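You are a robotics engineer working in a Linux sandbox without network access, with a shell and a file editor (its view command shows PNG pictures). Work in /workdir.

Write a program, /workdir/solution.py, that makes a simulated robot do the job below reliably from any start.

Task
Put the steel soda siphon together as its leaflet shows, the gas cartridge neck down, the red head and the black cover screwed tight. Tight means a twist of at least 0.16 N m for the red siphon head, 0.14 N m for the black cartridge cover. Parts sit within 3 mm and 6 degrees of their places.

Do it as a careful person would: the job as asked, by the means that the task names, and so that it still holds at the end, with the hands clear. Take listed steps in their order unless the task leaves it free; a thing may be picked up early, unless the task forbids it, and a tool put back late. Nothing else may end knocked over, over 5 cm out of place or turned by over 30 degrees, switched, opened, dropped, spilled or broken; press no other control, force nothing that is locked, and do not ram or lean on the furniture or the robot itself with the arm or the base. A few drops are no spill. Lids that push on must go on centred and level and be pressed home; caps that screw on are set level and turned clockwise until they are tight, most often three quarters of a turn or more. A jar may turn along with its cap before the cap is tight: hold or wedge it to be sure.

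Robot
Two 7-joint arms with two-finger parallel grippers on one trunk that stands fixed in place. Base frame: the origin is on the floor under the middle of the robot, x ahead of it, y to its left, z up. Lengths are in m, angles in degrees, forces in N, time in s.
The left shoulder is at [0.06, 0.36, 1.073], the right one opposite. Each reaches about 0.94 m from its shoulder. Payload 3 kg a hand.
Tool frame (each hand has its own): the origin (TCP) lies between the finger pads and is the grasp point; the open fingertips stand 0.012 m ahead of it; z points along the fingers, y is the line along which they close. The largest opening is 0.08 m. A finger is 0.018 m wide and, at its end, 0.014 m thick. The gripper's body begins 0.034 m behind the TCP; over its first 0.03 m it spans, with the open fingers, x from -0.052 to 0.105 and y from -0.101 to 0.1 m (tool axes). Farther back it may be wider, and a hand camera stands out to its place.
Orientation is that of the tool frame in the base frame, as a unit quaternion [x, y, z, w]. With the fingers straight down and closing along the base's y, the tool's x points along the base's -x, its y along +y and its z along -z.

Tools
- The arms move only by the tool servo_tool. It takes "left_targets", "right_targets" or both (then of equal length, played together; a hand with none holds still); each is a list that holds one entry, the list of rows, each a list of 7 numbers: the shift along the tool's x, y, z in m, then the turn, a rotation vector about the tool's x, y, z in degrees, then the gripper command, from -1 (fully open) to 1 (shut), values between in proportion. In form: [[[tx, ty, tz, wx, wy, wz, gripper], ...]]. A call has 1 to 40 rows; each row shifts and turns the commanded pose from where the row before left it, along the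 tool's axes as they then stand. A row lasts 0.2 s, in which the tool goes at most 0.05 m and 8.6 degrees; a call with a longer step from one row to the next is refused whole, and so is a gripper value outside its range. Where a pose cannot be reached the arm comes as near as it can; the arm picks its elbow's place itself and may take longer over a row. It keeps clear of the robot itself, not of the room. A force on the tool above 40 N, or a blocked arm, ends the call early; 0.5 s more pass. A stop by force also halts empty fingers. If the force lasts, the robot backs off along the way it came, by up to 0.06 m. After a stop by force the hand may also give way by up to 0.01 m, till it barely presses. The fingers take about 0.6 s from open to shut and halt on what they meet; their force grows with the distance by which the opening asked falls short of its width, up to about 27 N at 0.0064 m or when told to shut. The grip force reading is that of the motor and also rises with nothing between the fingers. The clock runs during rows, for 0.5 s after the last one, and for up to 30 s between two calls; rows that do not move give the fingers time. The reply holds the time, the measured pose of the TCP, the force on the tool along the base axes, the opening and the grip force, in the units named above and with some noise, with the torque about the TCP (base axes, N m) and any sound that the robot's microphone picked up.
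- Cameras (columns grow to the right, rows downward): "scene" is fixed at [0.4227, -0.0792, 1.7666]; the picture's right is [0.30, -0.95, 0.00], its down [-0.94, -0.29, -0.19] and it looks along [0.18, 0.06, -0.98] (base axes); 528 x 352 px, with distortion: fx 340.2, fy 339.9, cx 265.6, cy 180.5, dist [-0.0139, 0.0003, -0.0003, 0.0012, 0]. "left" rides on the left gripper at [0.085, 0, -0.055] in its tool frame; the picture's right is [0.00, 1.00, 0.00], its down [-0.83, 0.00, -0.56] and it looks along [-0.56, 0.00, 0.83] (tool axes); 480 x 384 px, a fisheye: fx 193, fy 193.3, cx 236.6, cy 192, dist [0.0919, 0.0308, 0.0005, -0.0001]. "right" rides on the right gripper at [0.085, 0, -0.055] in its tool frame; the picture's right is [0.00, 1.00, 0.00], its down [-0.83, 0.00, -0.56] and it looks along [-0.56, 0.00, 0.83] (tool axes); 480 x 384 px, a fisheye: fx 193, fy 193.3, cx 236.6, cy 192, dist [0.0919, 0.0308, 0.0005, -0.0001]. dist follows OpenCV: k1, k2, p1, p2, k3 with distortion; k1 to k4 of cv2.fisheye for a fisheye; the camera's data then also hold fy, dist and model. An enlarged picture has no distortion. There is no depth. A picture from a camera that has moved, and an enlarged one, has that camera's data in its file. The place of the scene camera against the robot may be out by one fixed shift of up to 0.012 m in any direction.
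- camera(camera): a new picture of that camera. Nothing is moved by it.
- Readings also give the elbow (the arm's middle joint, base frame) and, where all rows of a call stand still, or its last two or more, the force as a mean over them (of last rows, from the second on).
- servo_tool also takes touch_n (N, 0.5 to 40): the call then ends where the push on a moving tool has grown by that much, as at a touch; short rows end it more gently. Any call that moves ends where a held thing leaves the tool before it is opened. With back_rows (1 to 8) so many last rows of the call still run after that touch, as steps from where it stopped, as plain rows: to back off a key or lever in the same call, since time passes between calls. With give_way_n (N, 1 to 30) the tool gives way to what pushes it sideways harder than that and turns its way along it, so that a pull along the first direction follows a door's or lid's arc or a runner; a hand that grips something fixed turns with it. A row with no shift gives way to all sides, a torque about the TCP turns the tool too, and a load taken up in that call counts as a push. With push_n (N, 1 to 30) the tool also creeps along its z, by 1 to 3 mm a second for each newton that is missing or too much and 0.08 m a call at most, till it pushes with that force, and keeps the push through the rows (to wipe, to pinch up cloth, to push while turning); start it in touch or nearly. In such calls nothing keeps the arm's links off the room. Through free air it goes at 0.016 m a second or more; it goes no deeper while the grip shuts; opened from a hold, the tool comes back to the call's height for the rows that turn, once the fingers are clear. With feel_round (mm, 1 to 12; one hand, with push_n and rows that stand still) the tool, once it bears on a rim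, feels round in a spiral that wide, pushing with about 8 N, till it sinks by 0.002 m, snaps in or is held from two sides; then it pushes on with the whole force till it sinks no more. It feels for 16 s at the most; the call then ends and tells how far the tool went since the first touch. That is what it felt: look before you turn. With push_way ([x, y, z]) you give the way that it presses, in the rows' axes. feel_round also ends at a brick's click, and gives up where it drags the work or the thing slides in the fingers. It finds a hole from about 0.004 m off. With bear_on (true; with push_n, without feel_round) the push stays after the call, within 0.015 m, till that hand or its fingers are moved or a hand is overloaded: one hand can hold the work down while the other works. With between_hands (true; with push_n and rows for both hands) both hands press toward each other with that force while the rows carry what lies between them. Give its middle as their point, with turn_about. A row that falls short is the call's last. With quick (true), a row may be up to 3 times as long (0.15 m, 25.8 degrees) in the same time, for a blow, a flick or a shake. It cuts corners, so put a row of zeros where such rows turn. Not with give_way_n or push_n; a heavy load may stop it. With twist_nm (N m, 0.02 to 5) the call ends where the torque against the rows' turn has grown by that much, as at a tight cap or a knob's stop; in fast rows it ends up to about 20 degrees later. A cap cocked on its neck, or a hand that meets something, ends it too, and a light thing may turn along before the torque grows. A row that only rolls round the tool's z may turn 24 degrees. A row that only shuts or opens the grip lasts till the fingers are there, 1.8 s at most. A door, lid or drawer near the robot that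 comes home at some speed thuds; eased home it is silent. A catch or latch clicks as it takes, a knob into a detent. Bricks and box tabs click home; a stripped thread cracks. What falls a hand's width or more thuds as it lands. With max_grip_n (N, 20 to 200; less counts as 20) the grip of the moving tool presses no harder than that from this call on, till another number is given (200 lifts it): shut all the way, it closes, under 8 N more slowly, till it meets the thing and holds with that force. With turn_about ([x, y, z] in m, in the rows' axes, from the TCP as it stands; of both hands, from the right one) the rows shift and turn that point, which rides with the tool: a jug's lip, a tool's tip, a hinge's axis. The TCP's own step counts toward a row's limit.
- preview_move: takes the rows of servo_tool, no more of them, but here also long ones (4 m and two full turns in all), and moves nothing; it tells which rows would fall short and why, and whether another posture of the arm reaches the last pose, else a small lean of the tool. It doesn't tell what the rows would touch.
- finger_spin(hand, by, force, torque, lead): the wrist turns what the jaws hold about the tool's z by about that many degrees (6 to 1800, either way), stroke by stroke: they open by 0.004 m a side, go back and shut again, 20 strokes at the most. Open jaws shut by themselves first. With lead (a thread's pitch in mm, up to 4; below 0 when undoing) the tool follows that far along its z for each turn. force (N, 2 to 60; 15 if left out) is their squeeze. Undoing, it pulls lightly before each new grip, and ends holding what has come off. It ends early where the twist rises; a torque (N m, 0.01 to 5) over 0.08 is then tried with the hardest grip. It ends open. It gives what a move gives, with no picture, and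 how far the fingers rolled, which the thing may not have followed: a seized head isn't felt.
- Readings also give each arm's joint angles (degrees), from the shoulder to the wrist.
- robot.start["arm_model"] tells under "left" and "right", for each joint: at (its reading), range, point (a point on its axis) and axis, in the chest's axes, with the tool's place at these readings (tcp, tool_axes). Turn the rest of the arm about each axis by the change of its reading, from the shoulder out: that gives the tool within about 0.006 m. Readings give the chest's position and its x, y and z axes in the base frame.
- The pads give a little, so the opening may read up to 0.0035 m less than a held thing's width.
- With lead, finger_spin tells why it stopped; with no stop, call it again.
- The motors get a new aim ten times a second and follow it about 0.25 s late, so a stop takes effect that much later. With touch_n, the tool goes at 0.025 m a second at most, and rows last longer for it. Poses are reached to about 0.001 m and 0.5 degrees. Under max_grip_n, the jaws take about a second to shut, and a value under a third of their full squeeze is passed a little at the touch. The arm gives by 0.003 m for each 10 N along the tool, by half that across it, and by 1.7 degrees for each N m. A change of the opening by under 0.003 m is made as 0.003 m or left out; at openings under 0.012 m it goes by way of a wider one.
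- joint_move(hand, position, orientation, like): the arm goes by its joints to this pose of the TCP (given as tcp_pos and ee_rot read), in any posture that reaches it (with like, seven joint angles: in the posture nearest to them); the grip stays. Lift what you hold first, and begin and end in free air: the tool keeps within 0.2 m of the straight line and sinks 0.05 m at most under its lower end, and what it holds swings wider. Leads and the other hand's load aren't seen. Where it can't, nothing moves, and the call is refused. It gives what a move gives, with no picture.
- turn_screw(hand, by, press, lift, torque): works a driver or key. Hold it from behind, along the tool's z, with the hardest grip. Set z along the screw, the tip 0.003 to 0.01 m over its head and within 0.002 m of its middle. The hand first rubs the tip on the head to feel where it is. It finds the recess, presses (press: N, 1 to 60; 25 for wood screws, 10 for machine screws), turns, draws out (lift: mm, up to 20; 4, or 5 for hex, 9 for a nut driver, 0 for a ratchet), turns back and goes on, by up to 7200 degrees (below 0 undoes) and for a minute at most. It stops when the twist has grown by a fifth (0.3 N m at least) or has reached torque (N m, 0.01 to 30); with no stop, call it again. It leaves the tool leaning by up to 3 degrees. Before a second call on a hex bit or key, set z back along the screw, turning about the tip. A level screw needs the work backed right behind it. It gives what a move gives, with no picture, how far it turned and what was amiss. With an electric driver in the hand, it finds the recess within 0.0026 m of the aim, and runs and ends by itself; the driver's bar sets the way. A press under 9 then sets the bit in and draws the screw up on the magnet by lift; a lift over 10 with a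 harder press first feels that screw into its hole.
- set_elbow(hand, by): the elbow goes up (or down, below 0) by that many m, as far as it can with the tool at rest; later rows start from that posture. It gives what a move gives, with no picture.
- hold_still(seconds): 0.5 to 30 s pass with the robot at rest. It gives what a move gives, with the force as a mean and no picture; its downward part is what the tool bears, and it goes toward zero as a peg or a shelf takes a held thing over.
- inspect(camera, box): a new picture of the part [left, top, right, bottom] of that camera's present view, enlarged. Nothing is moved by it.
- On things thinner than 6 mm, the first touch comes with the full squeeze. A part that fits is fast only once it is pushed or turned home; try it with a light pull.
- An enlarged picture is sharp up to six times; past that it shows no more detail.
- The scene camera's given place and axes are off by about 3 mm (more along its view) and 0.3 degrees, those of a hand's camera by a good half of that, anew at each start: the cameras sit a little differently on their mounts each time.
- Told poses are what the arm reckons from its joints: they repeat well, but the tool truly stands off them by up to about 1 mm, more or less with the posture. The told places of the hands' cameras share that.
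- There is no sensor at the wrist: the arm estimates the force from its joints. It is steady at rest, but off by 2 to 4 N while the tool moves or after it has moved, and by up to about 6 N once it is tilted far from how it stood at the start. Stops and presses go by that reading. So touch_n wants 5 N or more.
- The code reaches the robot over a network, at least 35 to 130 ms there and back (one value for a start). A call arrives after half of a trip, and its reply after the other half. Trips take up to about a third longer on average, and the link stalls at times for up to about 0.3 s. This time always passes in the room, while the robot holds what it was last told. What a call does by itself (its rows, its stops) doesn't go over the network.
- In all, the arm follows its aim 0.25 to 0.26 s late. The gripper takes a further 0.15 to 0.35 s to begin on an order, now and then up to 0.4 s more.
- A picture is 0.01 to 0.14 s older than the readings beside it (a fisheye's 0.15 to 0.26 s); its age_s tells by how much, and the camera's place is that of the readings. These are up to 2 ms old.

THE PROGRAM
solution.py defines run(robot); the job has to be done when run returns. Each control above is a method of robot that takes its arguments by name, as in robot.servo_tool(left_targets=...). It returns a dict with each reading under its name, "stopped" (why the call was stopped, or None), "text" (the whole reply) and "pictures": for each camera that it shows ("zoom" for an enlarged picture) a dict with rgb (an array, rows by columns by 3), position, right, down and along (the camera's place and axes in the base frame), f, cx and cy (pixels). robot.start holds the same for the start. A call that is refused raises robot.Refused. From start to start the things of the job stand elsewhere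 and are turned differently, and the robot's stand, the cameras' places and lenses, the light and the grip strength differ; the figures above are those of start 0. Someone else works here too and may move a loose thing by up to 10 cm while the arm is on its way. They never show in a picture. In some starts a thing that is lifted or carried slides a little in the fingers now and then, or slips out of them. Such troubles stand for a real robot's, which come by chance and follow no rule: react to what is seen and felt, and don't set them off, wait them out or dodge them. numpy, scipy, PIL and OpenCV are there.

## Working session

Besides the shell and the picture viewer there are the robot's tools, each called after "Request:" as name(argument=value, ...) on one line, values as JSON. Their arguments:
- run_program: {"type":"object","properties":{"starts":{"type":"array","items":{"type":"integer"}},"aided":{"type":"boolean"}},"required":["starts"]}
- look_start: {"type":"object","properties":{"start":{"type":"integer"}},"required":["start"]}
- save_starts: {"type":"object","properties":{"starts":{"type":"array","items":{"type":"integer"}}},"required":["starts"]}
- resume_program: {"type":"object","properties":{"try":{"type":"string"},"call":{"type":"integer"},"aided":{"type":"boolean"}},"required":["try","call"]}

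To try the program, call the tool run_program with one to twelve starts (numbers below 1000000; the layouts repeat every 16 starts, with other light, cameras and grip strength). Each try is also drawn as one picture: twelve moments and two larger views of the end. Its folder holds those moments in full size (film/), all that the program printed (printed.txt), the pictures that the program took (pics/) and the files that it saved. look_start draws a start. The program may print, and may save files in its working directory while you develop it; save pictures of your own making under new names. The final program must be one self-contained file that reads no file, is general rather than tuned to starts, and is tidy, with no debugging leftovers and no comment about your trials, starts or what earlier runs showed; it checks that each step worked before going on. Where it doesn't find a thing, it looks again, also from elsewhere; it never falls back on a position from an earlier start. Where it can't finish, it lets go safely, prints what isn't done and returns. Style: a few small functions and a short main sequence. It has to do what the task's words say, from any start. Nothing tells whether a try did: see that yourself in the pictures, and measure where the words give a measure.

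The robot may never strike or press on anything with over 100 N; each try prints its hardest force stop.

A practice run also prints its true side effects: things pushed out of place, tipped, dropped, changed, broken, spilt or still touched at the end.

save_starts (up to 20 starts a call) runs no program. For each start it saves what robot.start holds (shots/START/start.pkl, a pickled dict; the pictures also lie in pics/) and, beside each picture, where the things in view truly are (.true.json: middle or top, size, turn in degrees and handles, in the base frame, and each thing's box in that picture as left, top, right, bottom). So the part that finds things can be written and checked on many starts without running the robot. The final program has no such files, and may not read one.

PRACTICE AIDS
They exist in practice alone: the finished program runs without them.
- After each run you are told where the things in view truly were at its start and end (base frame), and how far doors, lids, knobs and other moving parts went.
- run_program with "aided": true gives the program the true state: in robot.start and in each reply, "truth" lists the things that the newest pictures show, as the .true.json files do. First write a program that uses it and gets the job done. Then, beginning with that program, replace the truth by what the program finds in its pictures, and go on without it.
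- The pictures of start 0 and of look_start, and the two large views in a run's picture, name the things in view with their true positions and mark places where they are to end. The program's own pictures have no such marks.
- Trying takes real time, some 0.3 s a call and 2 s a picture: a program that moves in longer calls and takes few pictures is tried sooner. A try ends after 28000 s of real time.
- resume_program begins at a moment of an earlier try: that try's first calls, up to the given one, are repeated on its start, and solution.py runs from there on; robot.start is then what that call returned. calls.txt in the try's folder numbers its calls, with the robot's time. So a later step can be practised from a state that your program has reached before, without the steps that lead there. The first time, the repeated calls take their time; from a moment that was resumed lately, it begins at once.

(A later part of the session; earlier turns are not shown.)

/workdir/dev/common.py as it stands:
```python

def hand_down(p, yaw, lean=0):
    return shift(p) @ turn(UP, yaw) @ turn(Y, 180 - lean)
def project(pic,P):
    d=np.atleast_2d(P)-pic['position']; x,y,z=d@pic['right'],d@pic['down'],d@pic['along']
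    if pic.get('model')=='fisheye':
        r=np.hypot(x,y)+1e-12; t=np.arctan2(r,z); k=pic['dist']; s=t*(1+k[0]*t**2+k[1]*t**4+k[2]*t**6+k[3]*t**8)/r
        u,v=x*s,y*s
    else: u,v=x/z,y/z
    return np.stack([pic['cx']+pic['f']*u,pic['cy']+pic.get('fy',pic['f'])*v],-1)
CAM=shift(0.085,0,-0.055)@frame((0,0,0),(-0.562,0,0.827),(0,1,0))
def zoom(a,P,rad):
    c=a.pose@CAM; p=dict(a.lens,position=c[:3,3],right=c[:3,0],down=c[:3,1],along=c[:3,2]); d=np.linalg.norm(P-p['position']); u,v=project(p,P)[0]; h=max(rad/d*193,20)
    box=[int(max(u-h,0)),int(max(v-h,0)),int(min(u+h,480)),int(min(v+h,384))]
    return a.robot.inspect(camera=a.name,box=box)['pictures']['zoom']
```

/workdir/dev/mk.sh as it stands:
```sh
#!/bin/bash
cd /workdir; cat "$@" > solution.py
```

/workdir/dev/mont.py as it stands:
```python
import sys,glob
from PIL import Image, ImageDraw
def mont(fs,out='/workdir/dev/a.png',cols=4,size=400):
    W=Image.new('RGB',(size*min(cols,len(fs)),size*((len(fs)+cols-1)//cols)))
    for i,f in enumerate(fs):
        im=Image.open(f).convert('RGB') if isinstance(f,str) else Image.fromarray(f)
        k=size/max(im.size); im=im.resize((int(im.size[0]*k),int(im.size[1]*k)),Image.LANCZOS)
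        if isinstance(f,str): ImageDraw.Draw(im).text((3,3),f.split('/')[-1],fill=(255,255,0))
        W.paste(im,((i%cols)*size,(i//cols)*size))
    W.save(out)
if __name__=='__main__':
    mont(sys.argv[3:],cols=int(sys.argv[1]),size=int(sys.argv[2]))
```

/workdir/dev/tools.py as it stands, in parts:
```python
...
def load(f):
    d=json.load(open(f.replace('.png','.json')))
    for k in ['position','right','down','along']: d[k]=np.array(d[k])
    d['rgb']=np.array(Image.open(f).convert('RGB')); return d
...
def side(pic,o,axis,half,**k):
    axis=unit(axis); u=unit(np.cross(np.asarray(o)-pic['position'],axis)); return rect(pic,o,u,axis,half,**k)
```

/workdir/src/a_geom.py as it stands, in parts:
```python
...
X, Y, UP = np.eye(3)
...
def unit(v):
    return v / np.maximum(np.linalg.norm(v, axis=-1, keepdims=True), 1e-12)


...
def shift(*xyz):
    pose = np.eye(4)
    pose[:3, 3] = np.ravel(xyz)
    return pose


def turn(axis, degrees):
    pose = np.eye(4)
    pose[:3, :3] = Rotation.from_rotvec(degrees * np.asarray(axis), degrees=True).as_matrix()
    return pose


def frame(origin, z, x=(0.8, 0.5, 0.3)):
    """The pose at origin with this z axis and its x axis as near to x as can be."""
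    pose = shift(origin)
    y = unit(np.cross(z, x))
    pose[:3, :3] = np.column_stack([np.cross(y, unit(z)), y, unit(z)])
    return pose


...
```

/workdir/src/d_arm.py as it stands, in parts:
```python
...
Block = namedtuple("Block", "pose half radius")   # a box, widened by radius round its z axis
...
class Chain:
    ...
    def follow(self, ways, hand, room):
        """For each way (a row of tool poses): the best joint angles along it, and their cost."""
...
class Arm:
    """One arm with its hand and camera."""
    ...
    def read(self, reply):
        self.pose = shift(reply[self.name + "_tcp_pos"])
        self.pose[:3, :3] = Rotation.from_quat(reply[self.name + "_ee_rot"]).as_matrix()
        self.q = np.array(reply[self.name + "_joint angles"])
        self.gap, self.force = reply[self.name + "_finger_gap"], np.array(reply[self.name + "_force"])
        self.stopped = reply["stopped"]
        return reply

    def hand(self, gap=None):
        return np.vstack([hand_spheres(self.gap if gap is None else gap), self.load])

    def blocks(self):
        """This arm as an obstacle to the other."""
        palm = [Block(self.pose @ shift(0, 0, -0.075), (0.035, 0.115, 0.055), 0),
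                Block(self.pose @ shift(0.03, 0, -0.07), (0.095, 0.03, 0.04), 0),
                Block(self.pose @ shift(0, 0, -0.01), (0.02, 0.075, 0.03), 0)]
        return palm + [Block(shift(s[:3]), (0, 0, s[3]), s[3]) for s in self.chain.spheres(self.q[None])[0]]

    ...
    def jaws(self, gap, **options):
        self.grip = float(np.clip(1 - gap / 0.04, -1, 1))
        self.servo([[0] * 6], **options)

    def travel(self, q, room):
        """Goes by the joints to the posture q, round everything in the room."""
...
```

View /workdir/dev/a.png

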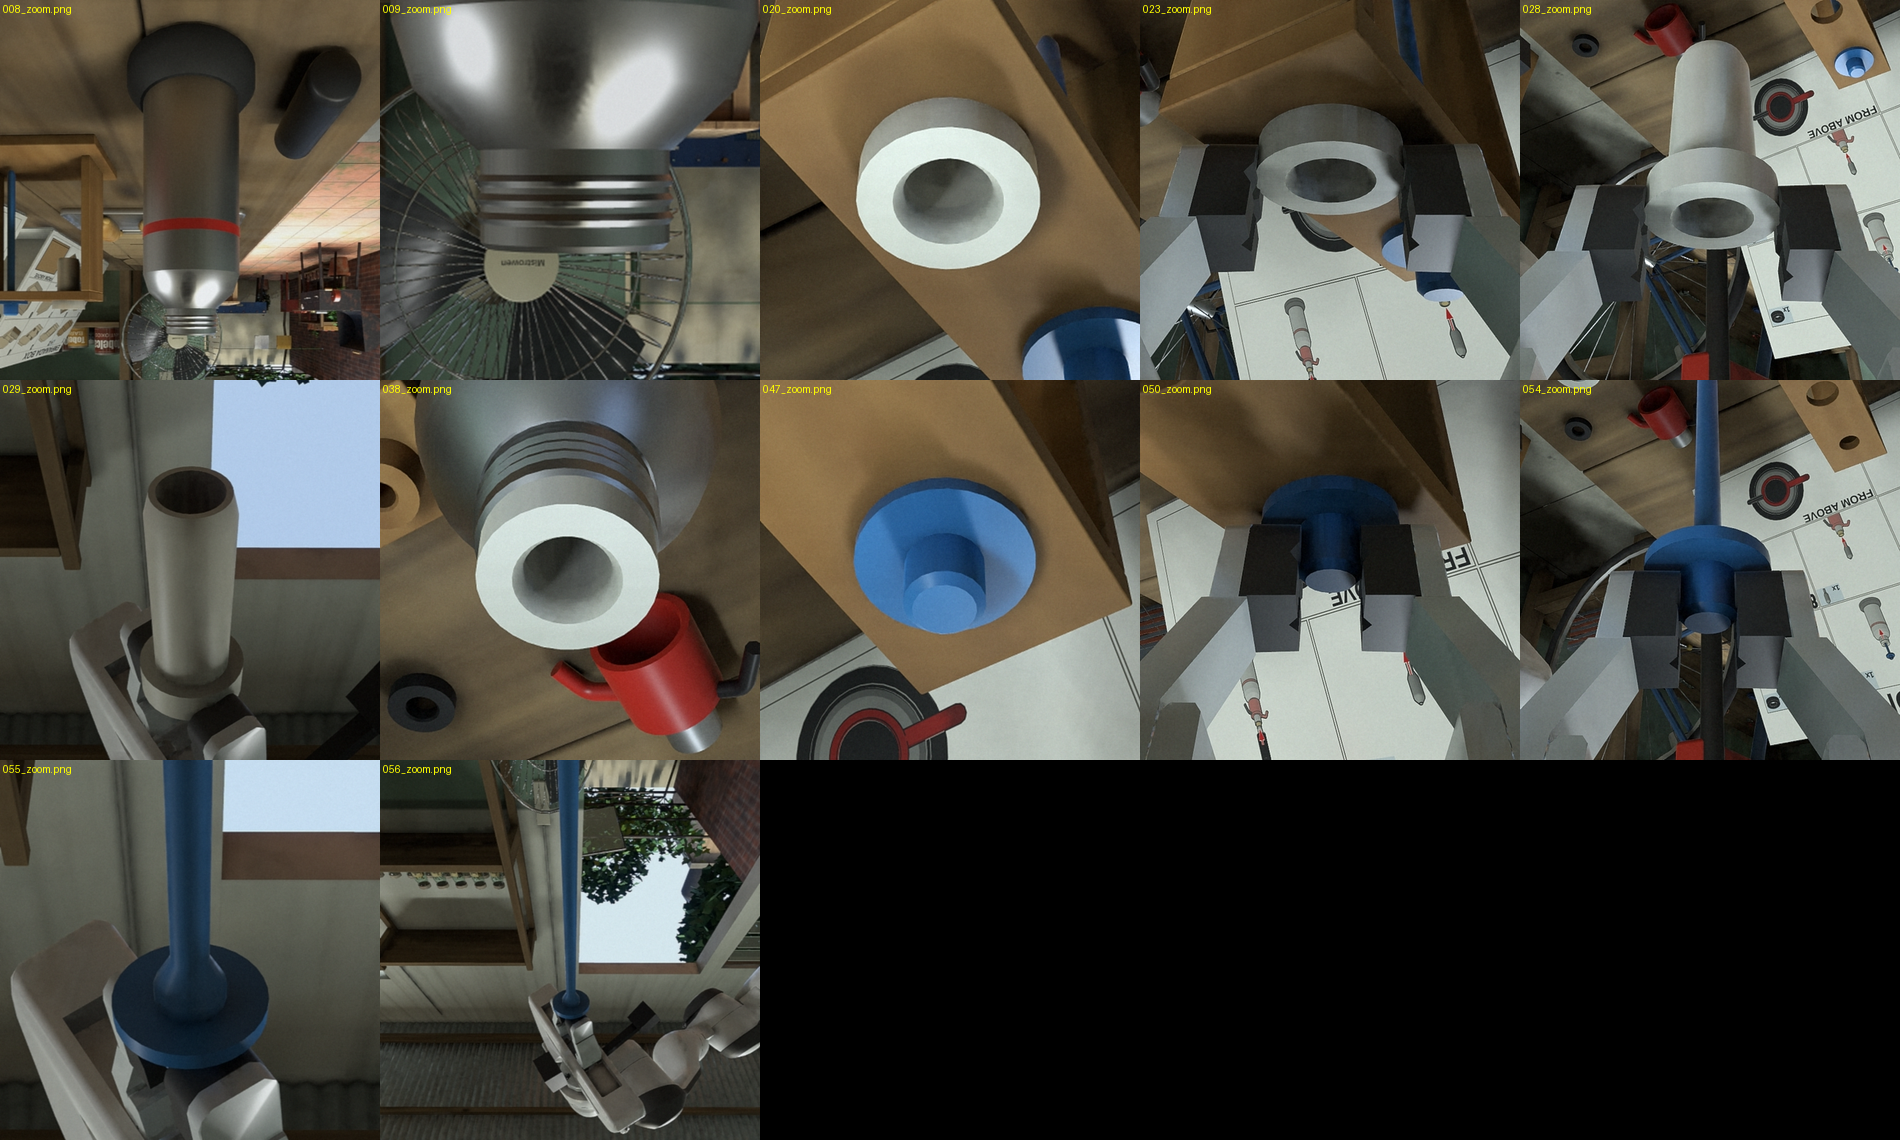

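```bash
cd /workdir; python3 - <<'E'
import sys; sys.path.insert(0,'/workdir/dev')
from tools import *
L=lambda n:load(f'/workdir/runs/008_start0/pics/{n:03d}_zoom.png')
X,Y,Z=np.eye(3)
ims=[side(L(8),[0.619,-0.069,0.82],Z,0.1,grid=0.01),side(L(9),[0.619,-0.069,0.895],Z,0.03),side(L(29),[0.6,0.03,1.07],Z,0.03,gain=1.5),side(L(55),[0.6,0.03,1.08],Z,0.03,gain=1.5),side(L(47),[0.792,0.048,0.885],Z,0.02),side(load('/workdir/runs/004_start0/pics/065_zoom.png'),[0.538,-0.056,0.756],[-0.035,-1,0],0.05,gain=1.5)]
mont(ims,cols=3,size=600)
E
```

```text
(no output)
```

View /workdir/dev/a.png

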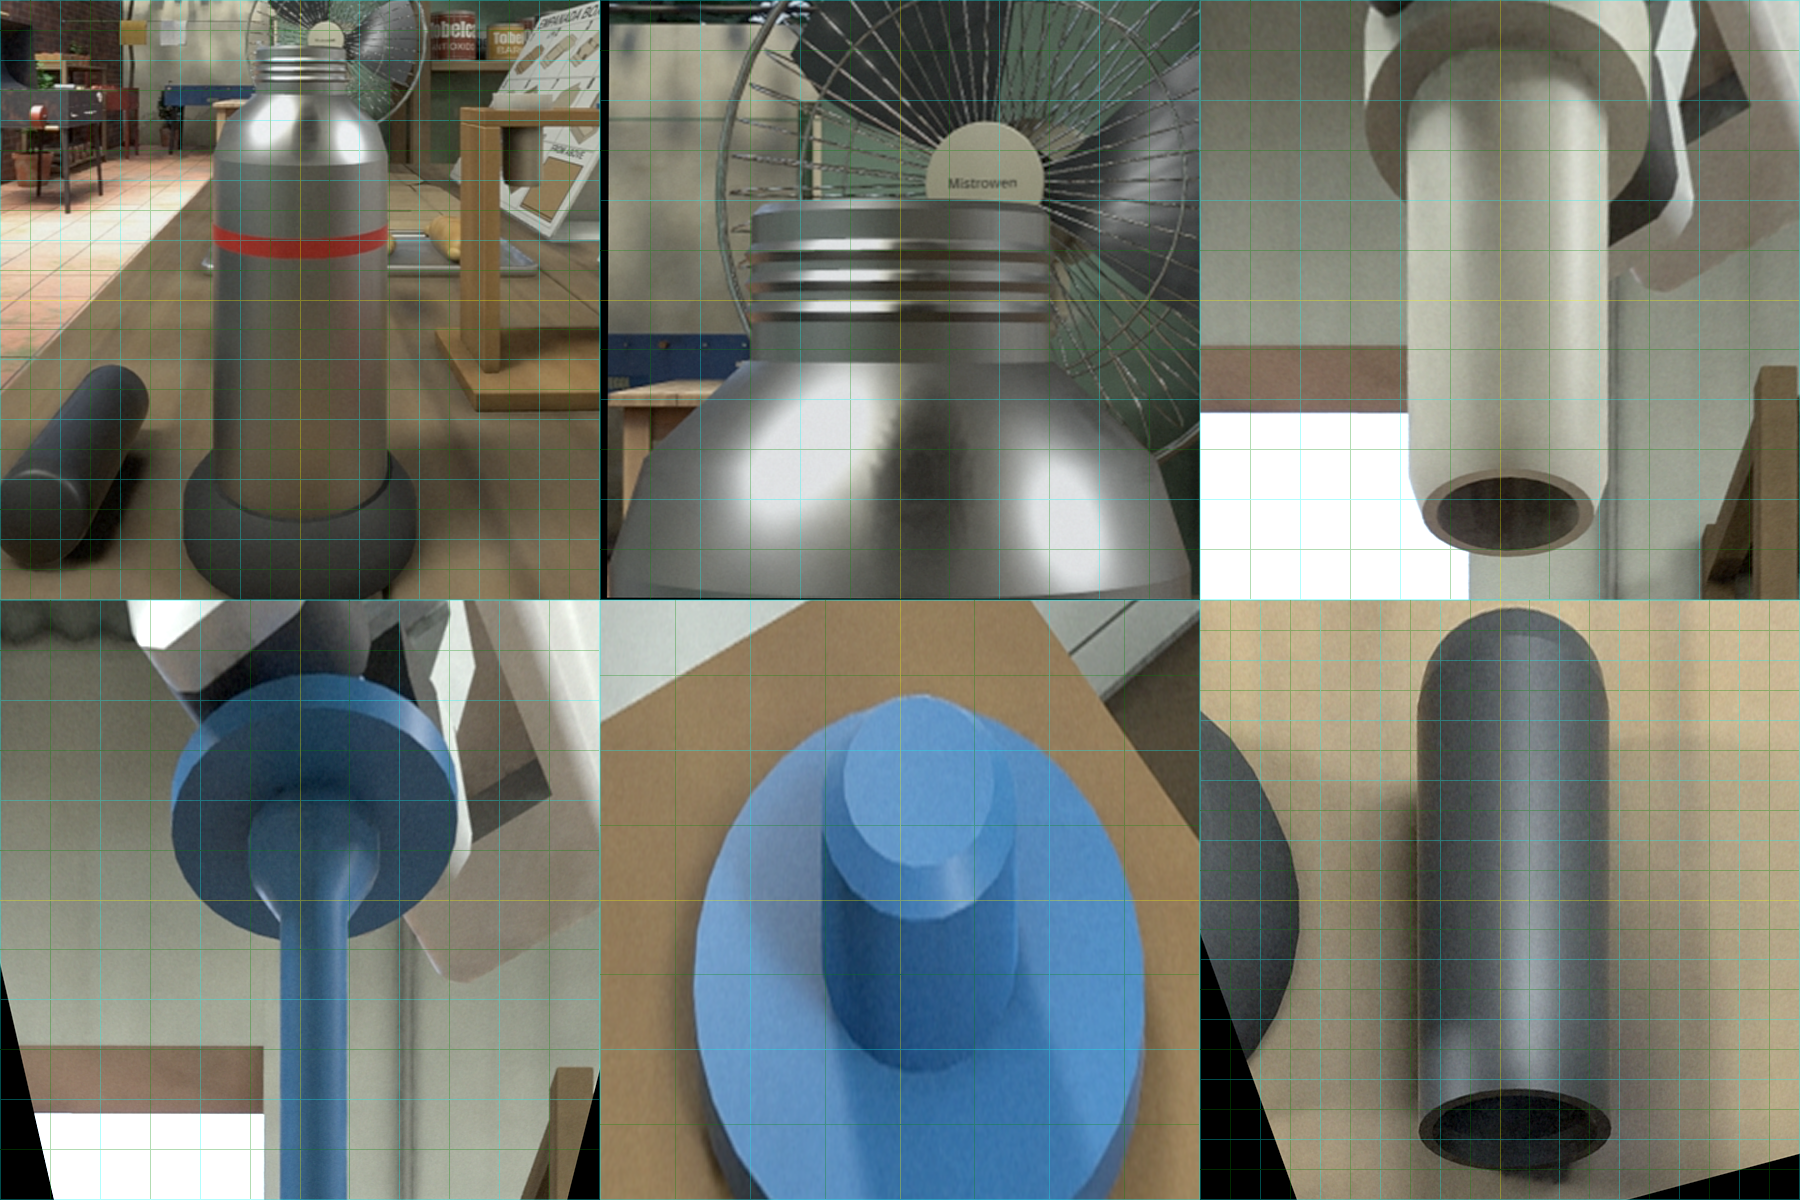

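```bash
cd /workdir; cat > src/b_parts.py <<'E'

# ---------------------------------------------------------------- the parts

class Part:
    """A round part. Its frame has the origin in the middle of its lower end, z up its axis."""

    def __init__(self, name, colour, profile):
        self.name, self.colour = name, colour
        self.profile = np.reshape(profile, (-1, 2)) / 1000   # (radius, height), anticlockwise round the section
        self.radius, self.length = self.profile.max(0)
        section = cv2.fillPoly(np.zeros((1700, 420), np.uint8), [np.int32(self.profile * 1e4).round() + 5], 1)
        section[:, :7] = section[:, 7:8]
        self.section = cv2.erode(section, np.ones((5, 5), np.uint8)) > 0

    def contains(self, points):
        column = np.clip(np.hypot(points[..., 0], points[..., 1]) * 1e4 + 5.5, 0, 419).astype(int)
        return self.section[np.clip(points[..., 2] * 1e4 + 5.5, 0, 1699).astype(int), column]

    def edges(self, eye, spacing):
        """Points on the rims and outlines that face the eye, and the way each edge runs."""
        runs = np.roll(self.profile, -1, 0) - self.profile
        normals = unit(runs[:, ::-1] * [1, -1])
        far, bearing = np.hypot(*eye[:2]), np.arctan2(eye[1], eye[0])
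        found = []
        for (r, z), (dr, dz), normal, before in zip(self.profile, runs, normals, np.roll(normals, 1, 0)):
            a = np.linspace(0, 2 * np.pi, int(2 * np.pi * r / spacing), endpoint=False)
            front = np.stack([far * np.cos(a - bearing) - r, 0 * a + eye[2] - z], 1) @ np.stack([normal, before], 1) > 0
            a = a[front.any(1) if normal @ before < 0.8 else front[:, 0] != front[:, 1]]
            found.append(np.stack([r * np.cos(a), r * np.sin(a), z + 0 * a, -np.sin(a), np.cos(a), 0 * a], 1))
            if dz > 0 and abs(graze := (r - normal[1] * (eye[2] - z) / normal[0]) / far) < 1:
                for a in bearing + np.arccos(graze) * np.array([-1, 1]):
                    start, run = np.array([[r], [dr]]) * [np.cos(a), np.sin(a), 0] + np.outer([z, dz], UP)
                    shares = np.arange(spacing / 2, np.hypot(dr, dz), spacing) / np.hypot(dr, dz)
                    found.append(np.array([[*start + s * run, *unit(run)] for s in shares]).reshape(-1, 6))
        return np.hsplit(np.vstack(found), 2)


FLASK = Part("flask", "black", [0, 0, 39, 0, 39, 10, 31, 16, 29, 16, 29, 125, 25.5, 139, 17, 149, 15, 149, 15, 164,
                                14, 165, 11.4, 165, 10.4, 164, 10.4, 20, 0, 20])
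SLEEVE = Part("white sleeve", "white", [7, 0, 8.6, 0, 10, 3, 10, 40, 14.5, 40, 14.5, 48, 8.5, 48, 7, 46])
TUBE = Part("blue riser tube", "blue", [0, 0, 3.4, 0, 3.4, 113, 6.6, 119, 6.6, 125, 14.5, 125, 14.5, 128, 6.3, 128,
                                        6.3, 137.5, 5, 139, 0, 139])
GASKET = Part("gasket", "black", [7.5, 0, 14, 0, 14, 8, 7.5, 8, 6.7, 7, 6.7, 1])
HEAD = Part("red head", "red", [17, 0, 21, 0, 21, 42, 19, 44, 12, 44, 12, 64, 9.5, 64, 9.5, 44, 0, 44, 0, 34, 17, 34])
VALVE = Part("brass valve", "brass", [0, 0, 7.5, 0, 8.5, 2, 8.5, 32, 6.6, 32, 4.7, 26, 4.7, 18, 0, 18])
CARTRIDGE = Part("gas cartridge", "steel", [0, 0, 3.3, 0, 4.3, 1.5, 4.3, 15, 9, 24, 9, 58, 3, 66, 0, 66])
COVER = Part("black cover", "black", [13.5, 0, 16, 0, 16, 74, 12, 78, 0, 78, 0, 74, 13.5, 74])
E
cat > dev/exp3.py <<'E'
def zoomP(a,P):
    c=a.pose@CAM; p=dict(a.lens,position=c[:3,3],right=c[:3,0],down=c[:3,1],along=c[:3,2]); u=project(p,P)
    box=np.clip([*u.min(0),*u.max(0)],0,[480,384,480,384]).round().astype(int).tolist()
    return a.robot.inspect(camera=a.name,box=box)
def run(robot):
    import pickle
    L,R=Arm(robot,'left'),Arm(robot,'right')
    room=[Block(shift(0.7,0,0.64),(1,1,0.27),0),Block(shift(1.1,0,0.8),(0.2,1,0.25),0)]
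    T={t['name']:t for t in robot.start['truth']}; rng=np.random.default_rng(int(robot.start['left_tcp_pos'][0]*1e4))
    out={}
    for k,(x,y,yaw) in enumerate([(0.6,0.19,40),(0.76,0.17,100)]):
        for a,sg in ((L,1),(R,-1)) if k or L.pose[1,3]<0.19 else ((R,-1),(L,1)):
            pose=hand_down([x,sg*(y+0.0)+0.02,1.1],-sg*yaw)
            paths,cost=a.chain.follow(pose[None,None],a.hand(),room)
            a.travel(paths[0,0],room)
        for a in (L,R):
            r=robot.camera(camera=a.name); T.update({t['name']:t for t in r['truth']}); out[k,a.name,'raw']=r['pictures'][a.name]; out[k,a.name,'pose']=a.pose
            for j,yy in enumerate((-0.15,0.17)):
                r=zoomP(a,np.array([[0.5,yy,0.74],[0.92,yy,0.74],[0.71,yy-0.18,0.74],[0.71,yy+0.18,0.74]])); out[k,a.name,j]=r['pictures']['zoom']; T.update({t['name']:t for t in r['truth']})
        if k==0:
            for a in (L,R):
                for n in ['steel siphon flask','white level sleeve','blue riser tube','siphon gasket','brass gas valve','gas cartridge','red siphon head','black cartridge cover']:
                    if n in T:
                        P=np.array(T[n]['centre'])+rng.normal(size=3)*0.003; rad=max(T[n]['size'])/2+0.02
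                        out[k,a.name,n]=zoomP(a,P+rad*np.vstack([np.eye(3),-np.eye(3)]))['pictures']['zoom']
    for a in (L,R):
        a.jaws(0.03); out['cal',a.name]=zoom(a,a.pose[:3,3],0.035); out['calpose',a.name]=(a.pose,a.gap)
    out['truth']=T
    pickle.dump(out,open('data.pkl','wb'))
    print([t for n,t in T.items() if 'leaflet' in n])
E
dev/mk.sh src/a_geom.py src/d_arm.py dev/common.py dev/exp3.py
```

```text
(no output)
```

Request:
run_program(starts=[1,4], aided=true)

```text
start 1: the program ran to its end; ended at 16 s after 38 calls; force stops 0; side effects: none; picture: runs/009_start1/film.png
truly, at the start (base frame, m): steel siphon flask middle [0.741, 0.052, 0.822], turned -168.0 degrees; white level sleeve middle [0.758, 0.164, 0.864], turned -95.0 degrees; blue riser tube middle [0.814, 0.159, 0.824], turned -95.0 degrees; siphon gasket middle [0.743, 0.256, 0.744], turned 14.0 degrees; brass gas valve middle [0.631, -0.097, 0.756], turned 44.0 degrees; gas cartridge middle [0.886, 0.183, 0.773], turned 83.0 degrees; red siphon head middle [0.624, 0.079, 0.772], turned -74.0 degrees; black cartridge cover middle [0.878, 0.05, 0.756], turned 33.0 degrees; tube holder middle [0.786, 0.161, 0.81], turned -95.0 degrees; empanada middle [0.697, 0.375, 0.759], turned -86.0 degrees; empanada middle [0.78, 0.375, 0.759], turned -93.0 degrees; baking tray middle [0.775, 0.375, 0.745], turned -90.0 degrees; cartridge holder middle [0.755, -0.065, 0.753], turned -90.0 degrees; empanada middle [0.863, 0.375, 0.759], turned -88.0 degrees; empanada box inner wall middle [0.775, 0.493, 0.741], turned to 0.0 degrees (shut 90.0, open 0.0); empanada box left front ear middle [0.646, 0.542, 0.741], turned to -0.0 degrees (shut 90.0, open 0.0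)
truly, at the end (base frame, m): steel siphon flask middle [0.741, 0.052, 0.822], turned -168.0 degrees; white level sleeve middle [0.758, 0.164, 0.864], turned -95.0 degrees; blue riser tube middle [0.814, 0.159, 0.824], turned -95.0 degrees; siphon gasket middle [0.743, 0.256, 0.744], turned 14.0 degrees; brass gas valve middle [0.631, -0.097, 0.756], turned 44.0 degrees; gas cartridge middle [0.886, 0.183, 0.773], turned 83.0 degrees; red siphon head middle [0.624, 0.079, 0.772], turned -74.0 degrees; black cartridge cover middle [0.878, 0.05, 0.756], turned 33.0 degrees; tube holder middle [0.786, 0.161, 0.81], turned -95.0 degrees; cartridge holder middle [0.755, -0.065, 0.753], turned -90.0 degrees; empanada middle [0.78, 0.375, 0.759], turned -93.0 degrees; empanada middle [0.697, 0.375, 0.759], turned -86.0 degrees; baking tray middle [0.775, 0.375, 0.745], turned -90.0 degrees; empanada middle [0.863, 0.375, 0.759], turned -88.0 degrees; soda siphon leaflet middle [1.081, 0.105, 0.873], turned -80.0 degrees
truly, parts that move: empanada box inner wall turns from 90 (shut) to 0 (open) degrees: 0 at the start, 0 to 0 on the way, 0 at the end; empanada box left front ear turns from 90 (shut) to 0 (open) degrees: -0 at the start, -0 to -0 on the way, -0 at the end
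[{'name': 'soda siphon leaflet', 'centre': [1.081, 0.105, 0.873], 'size': [0.42, 0.193, 0.265], 'yaw': -80.0, 'tilt': 0, 'foot_top_z': [0.74, 1.005]}]

start 4: the program ran to its end; ended at 16 s after 38 calls; force stops 0; side effects: none; picture: runs/009_start4/film.png
truly, at the start (base frame, m): steel siphon flask middle [0.758, -0.093, 0.822], turned -93.0 degrees; white level sleeve middle [0.69, 0.036, 0.864], turned -61.0 degrees; blue riser tube middle [0.739, 0.062, 0.824], turned -61.0 degrees; siphon gasket middle [0.568, 0.03, 0.744], turned 82.0 degrees; brass gas valve middle [0.872, 0.007, 0.756], turned -16.0 degrees; gas cartridge middle [0.561, -0.055, 0.773], turned 160.0 degrees; red siphon head middle [0.609, -0.143, 0.76], turned -93.0 degrees; black cartridge cover middle [0.797, -0.175, 0.756], turned 177.0 degrees; empanada middle [0.647, 0.225, 0.759], turned -86.0 degrees; cartridge holder middle [0.705, -0.215, 0.753], turned -90.0 degrees; tube holder middle [0.714, 0.049, 0.81], turned -61.0 degrees; empanada middle [0.73, 0.225, 0.759], turned -93.0 degrees; empanada box left front ear middle [0.596, 0.392, 0.741], turned to -0.0 degrees (shut 90.0, open 0.0); baking tray middle [0.725, 0.225, 0.745], turned -90.0 degrees
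truly, at the end (base frame, m): steel siphon flask middle [0.758, -0.093, 0.822], turned -93.0 degrees; white level sleeve middle [0.69, 0.036, 0.864], turned -61.0 degrees; blue riser tube middle [0.739, 0.062, 0.824], turned -61.0 degrees; siphon gasket middle [0.568, 0.03, 0.744], turned 82.0 degrees; brass gas valve middle [0.872, 0.007, 0.756], turned -16.0 degrees; gas cartridge middle [0.561, -0.055, 0.773], turned 160.0 degrees; red siphon head middle [0.609, -0.143, 0.76], turned -93.0 degrees; black cartridge cover middle [0.797, -0.175, 0.756], turned 177.0 degrees; tube holder middle [0.714, 0.049, 0.81], turned -61.0 degrees; empanada middle [0.73, 0.225, 0.759], turned -93.0 degrees; empanada middle [0.813, 0.225, 0.759], turned -88.0 degrees; baking tray middle [0.725, 0.225, 0.745], turned -90.0 degrees; cartridge holder middle [0.705, -0.215, 0.753], turned -90.0 degrees; empanada middle [0.647, 0.225, 0.759], turned -86.0 degrees; empanada box inner wall middle [0.725, 0.343, 0.741], turned to 0.0 degrees (shut 90.0, open 0.0); soda siphon leaflet middle [1.029, -0.039, 0.873], turned -92.0 degrees
truly, parts that move: empanada box left front ear turns from 90 (shut) to 0 (open) degrees: -0 at the start, -0 to -0 on the way, -0 at the end; empanada box inner wall turns from 90 (shut) to 0 (open) degrees: 0 at the start, 0 to 0 on the way, 0 at the end; empanada box wall top turns from 90 (shut) to 0 (open) degrees: -0 at the start, -0 to -0 on the way, -0 at the end
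[{'name': 'soda siphon leaflet', 'centre': [1.029, -0.039, 0.873], 'size': [0.42, 0.193, 0.265], 'yaw': -92.0, 'tilt': 0, 'foot_top_z': [0.74, 1.005]}]
```

```bash
cd /workdir; ls runs/ runs/009*; python3 - <<'E'
import sys,pickle,glob; sys.path.insert(0,'/workdir/dev')
from tools import *
d=pickle.load(open(glob.glob('runs/009*/data.pkl')[0],'rb'))
ks=[(k,h,j) for k in (0,1) for h in ('left','right') for j in ('raw',0,1)]
print([round(d[k]['f']) for k in ks])
mont([d[k]['rgb'] for k in ks],cols=6,size=320)
E
```

```text
runs/:
002_start9
003_start0
004_start0
005_start0
006_start0
007_start9
008_start0
009_start1
009_start4

runs/009_start1:
calls.txt
data.pkl
film
film.png
pics
printed.txt
solution.py

runs/009_start4:
calls.txt
data.pkl
film
film.png
pics
printed.txt
solution.py
[193, 766, 651, 193, 645, 760, 193, 658, 414, 193, 400, 650]
```

View /workdir/dev/a.png

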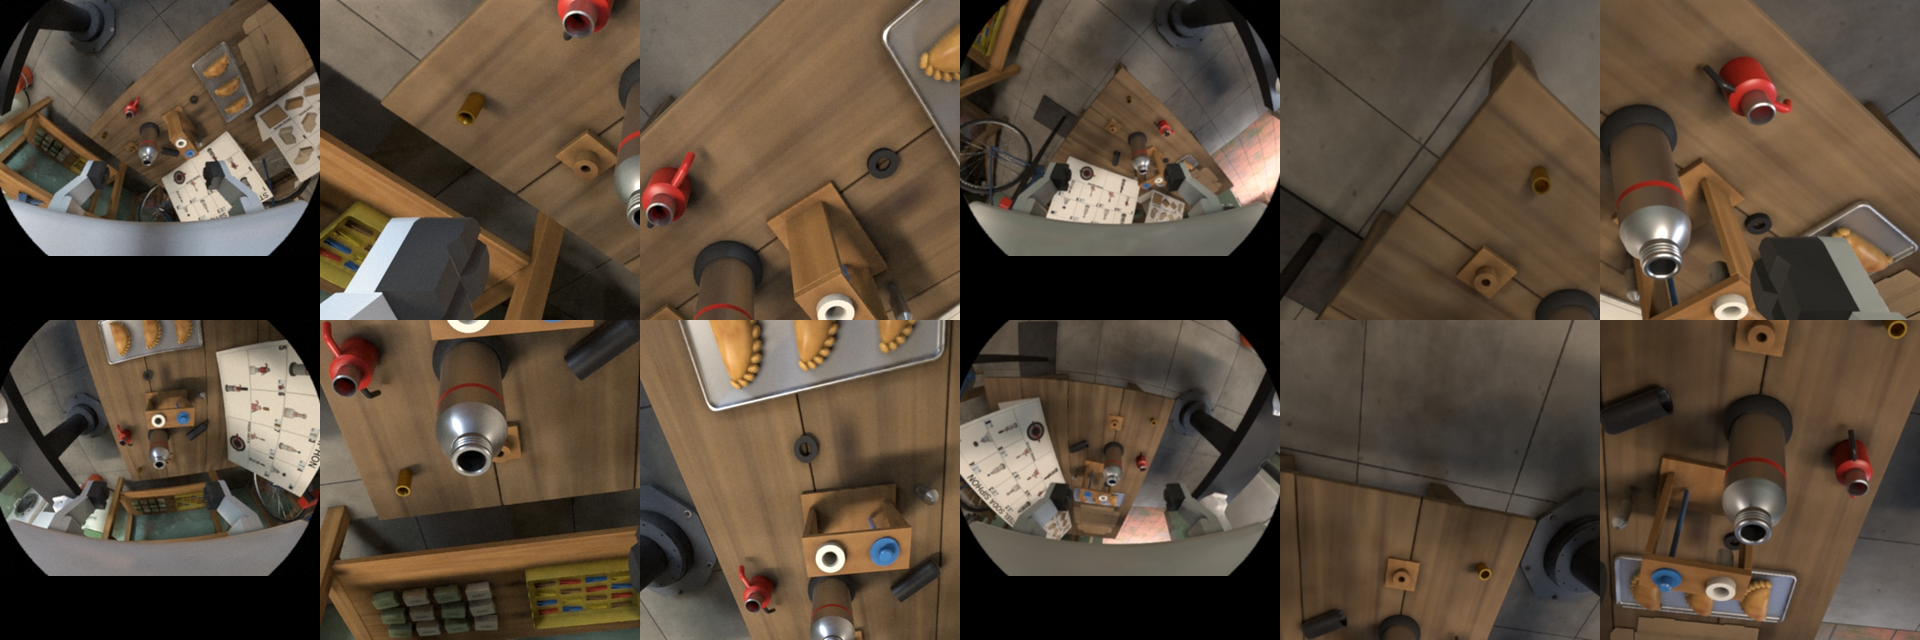

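```bash
cd /workdir; python3 - <<'E'
s=open('dev/exp3.py').read()
a=s.index("    for k,(x,y,yaw)"); b=s.index("        if k==0:")
s=s[:a]+'''    for k,(x,y) in enumerate([(0.56,0.2),(0.86,0.2)]):
        for a,sg in ((L,1),(R,-1)) if k or L.pose[1,3]<0.19 else ((R,-1),(L,1)):
            eye=np.array([x,sg*y+0.03,1.14]); tgt=np.array([0.71,0.03+sg*0.05,0.74])
            poses=np.array([frame(eye,tgt-eye)@turn(UP,r)@turn(Y,14)@shift(-0.085,0,0.055) for r in range(0,360,20)])
            o=L if a is R else R
            paths,cost=a.chain.follow(poses[:,None],a.hand(),room+o.blocks())
            a.travel(paths[cost.argmin(),0],room+o.blocks())
        for a in (L,R):
            r=robot.camera(camera=a.name); T.update({t['name']:t for t in r['truth']}); out[k,a.name,'raw']=r['pictures'][a.name]; out[k,a.name,'pose']=a.pose
'''+s[b:].replace("if k==0:","if k==1:")
s=s.replace("    print([t for n,t in T.items() if 'leaflet' in n])\n","")
open('dev/exp3.py','w').write(s)
E
dev/mk.sh src/a_geom.py src/d_arm.py dev/common.py dev/exp3.py
```

```text
(no output)
```

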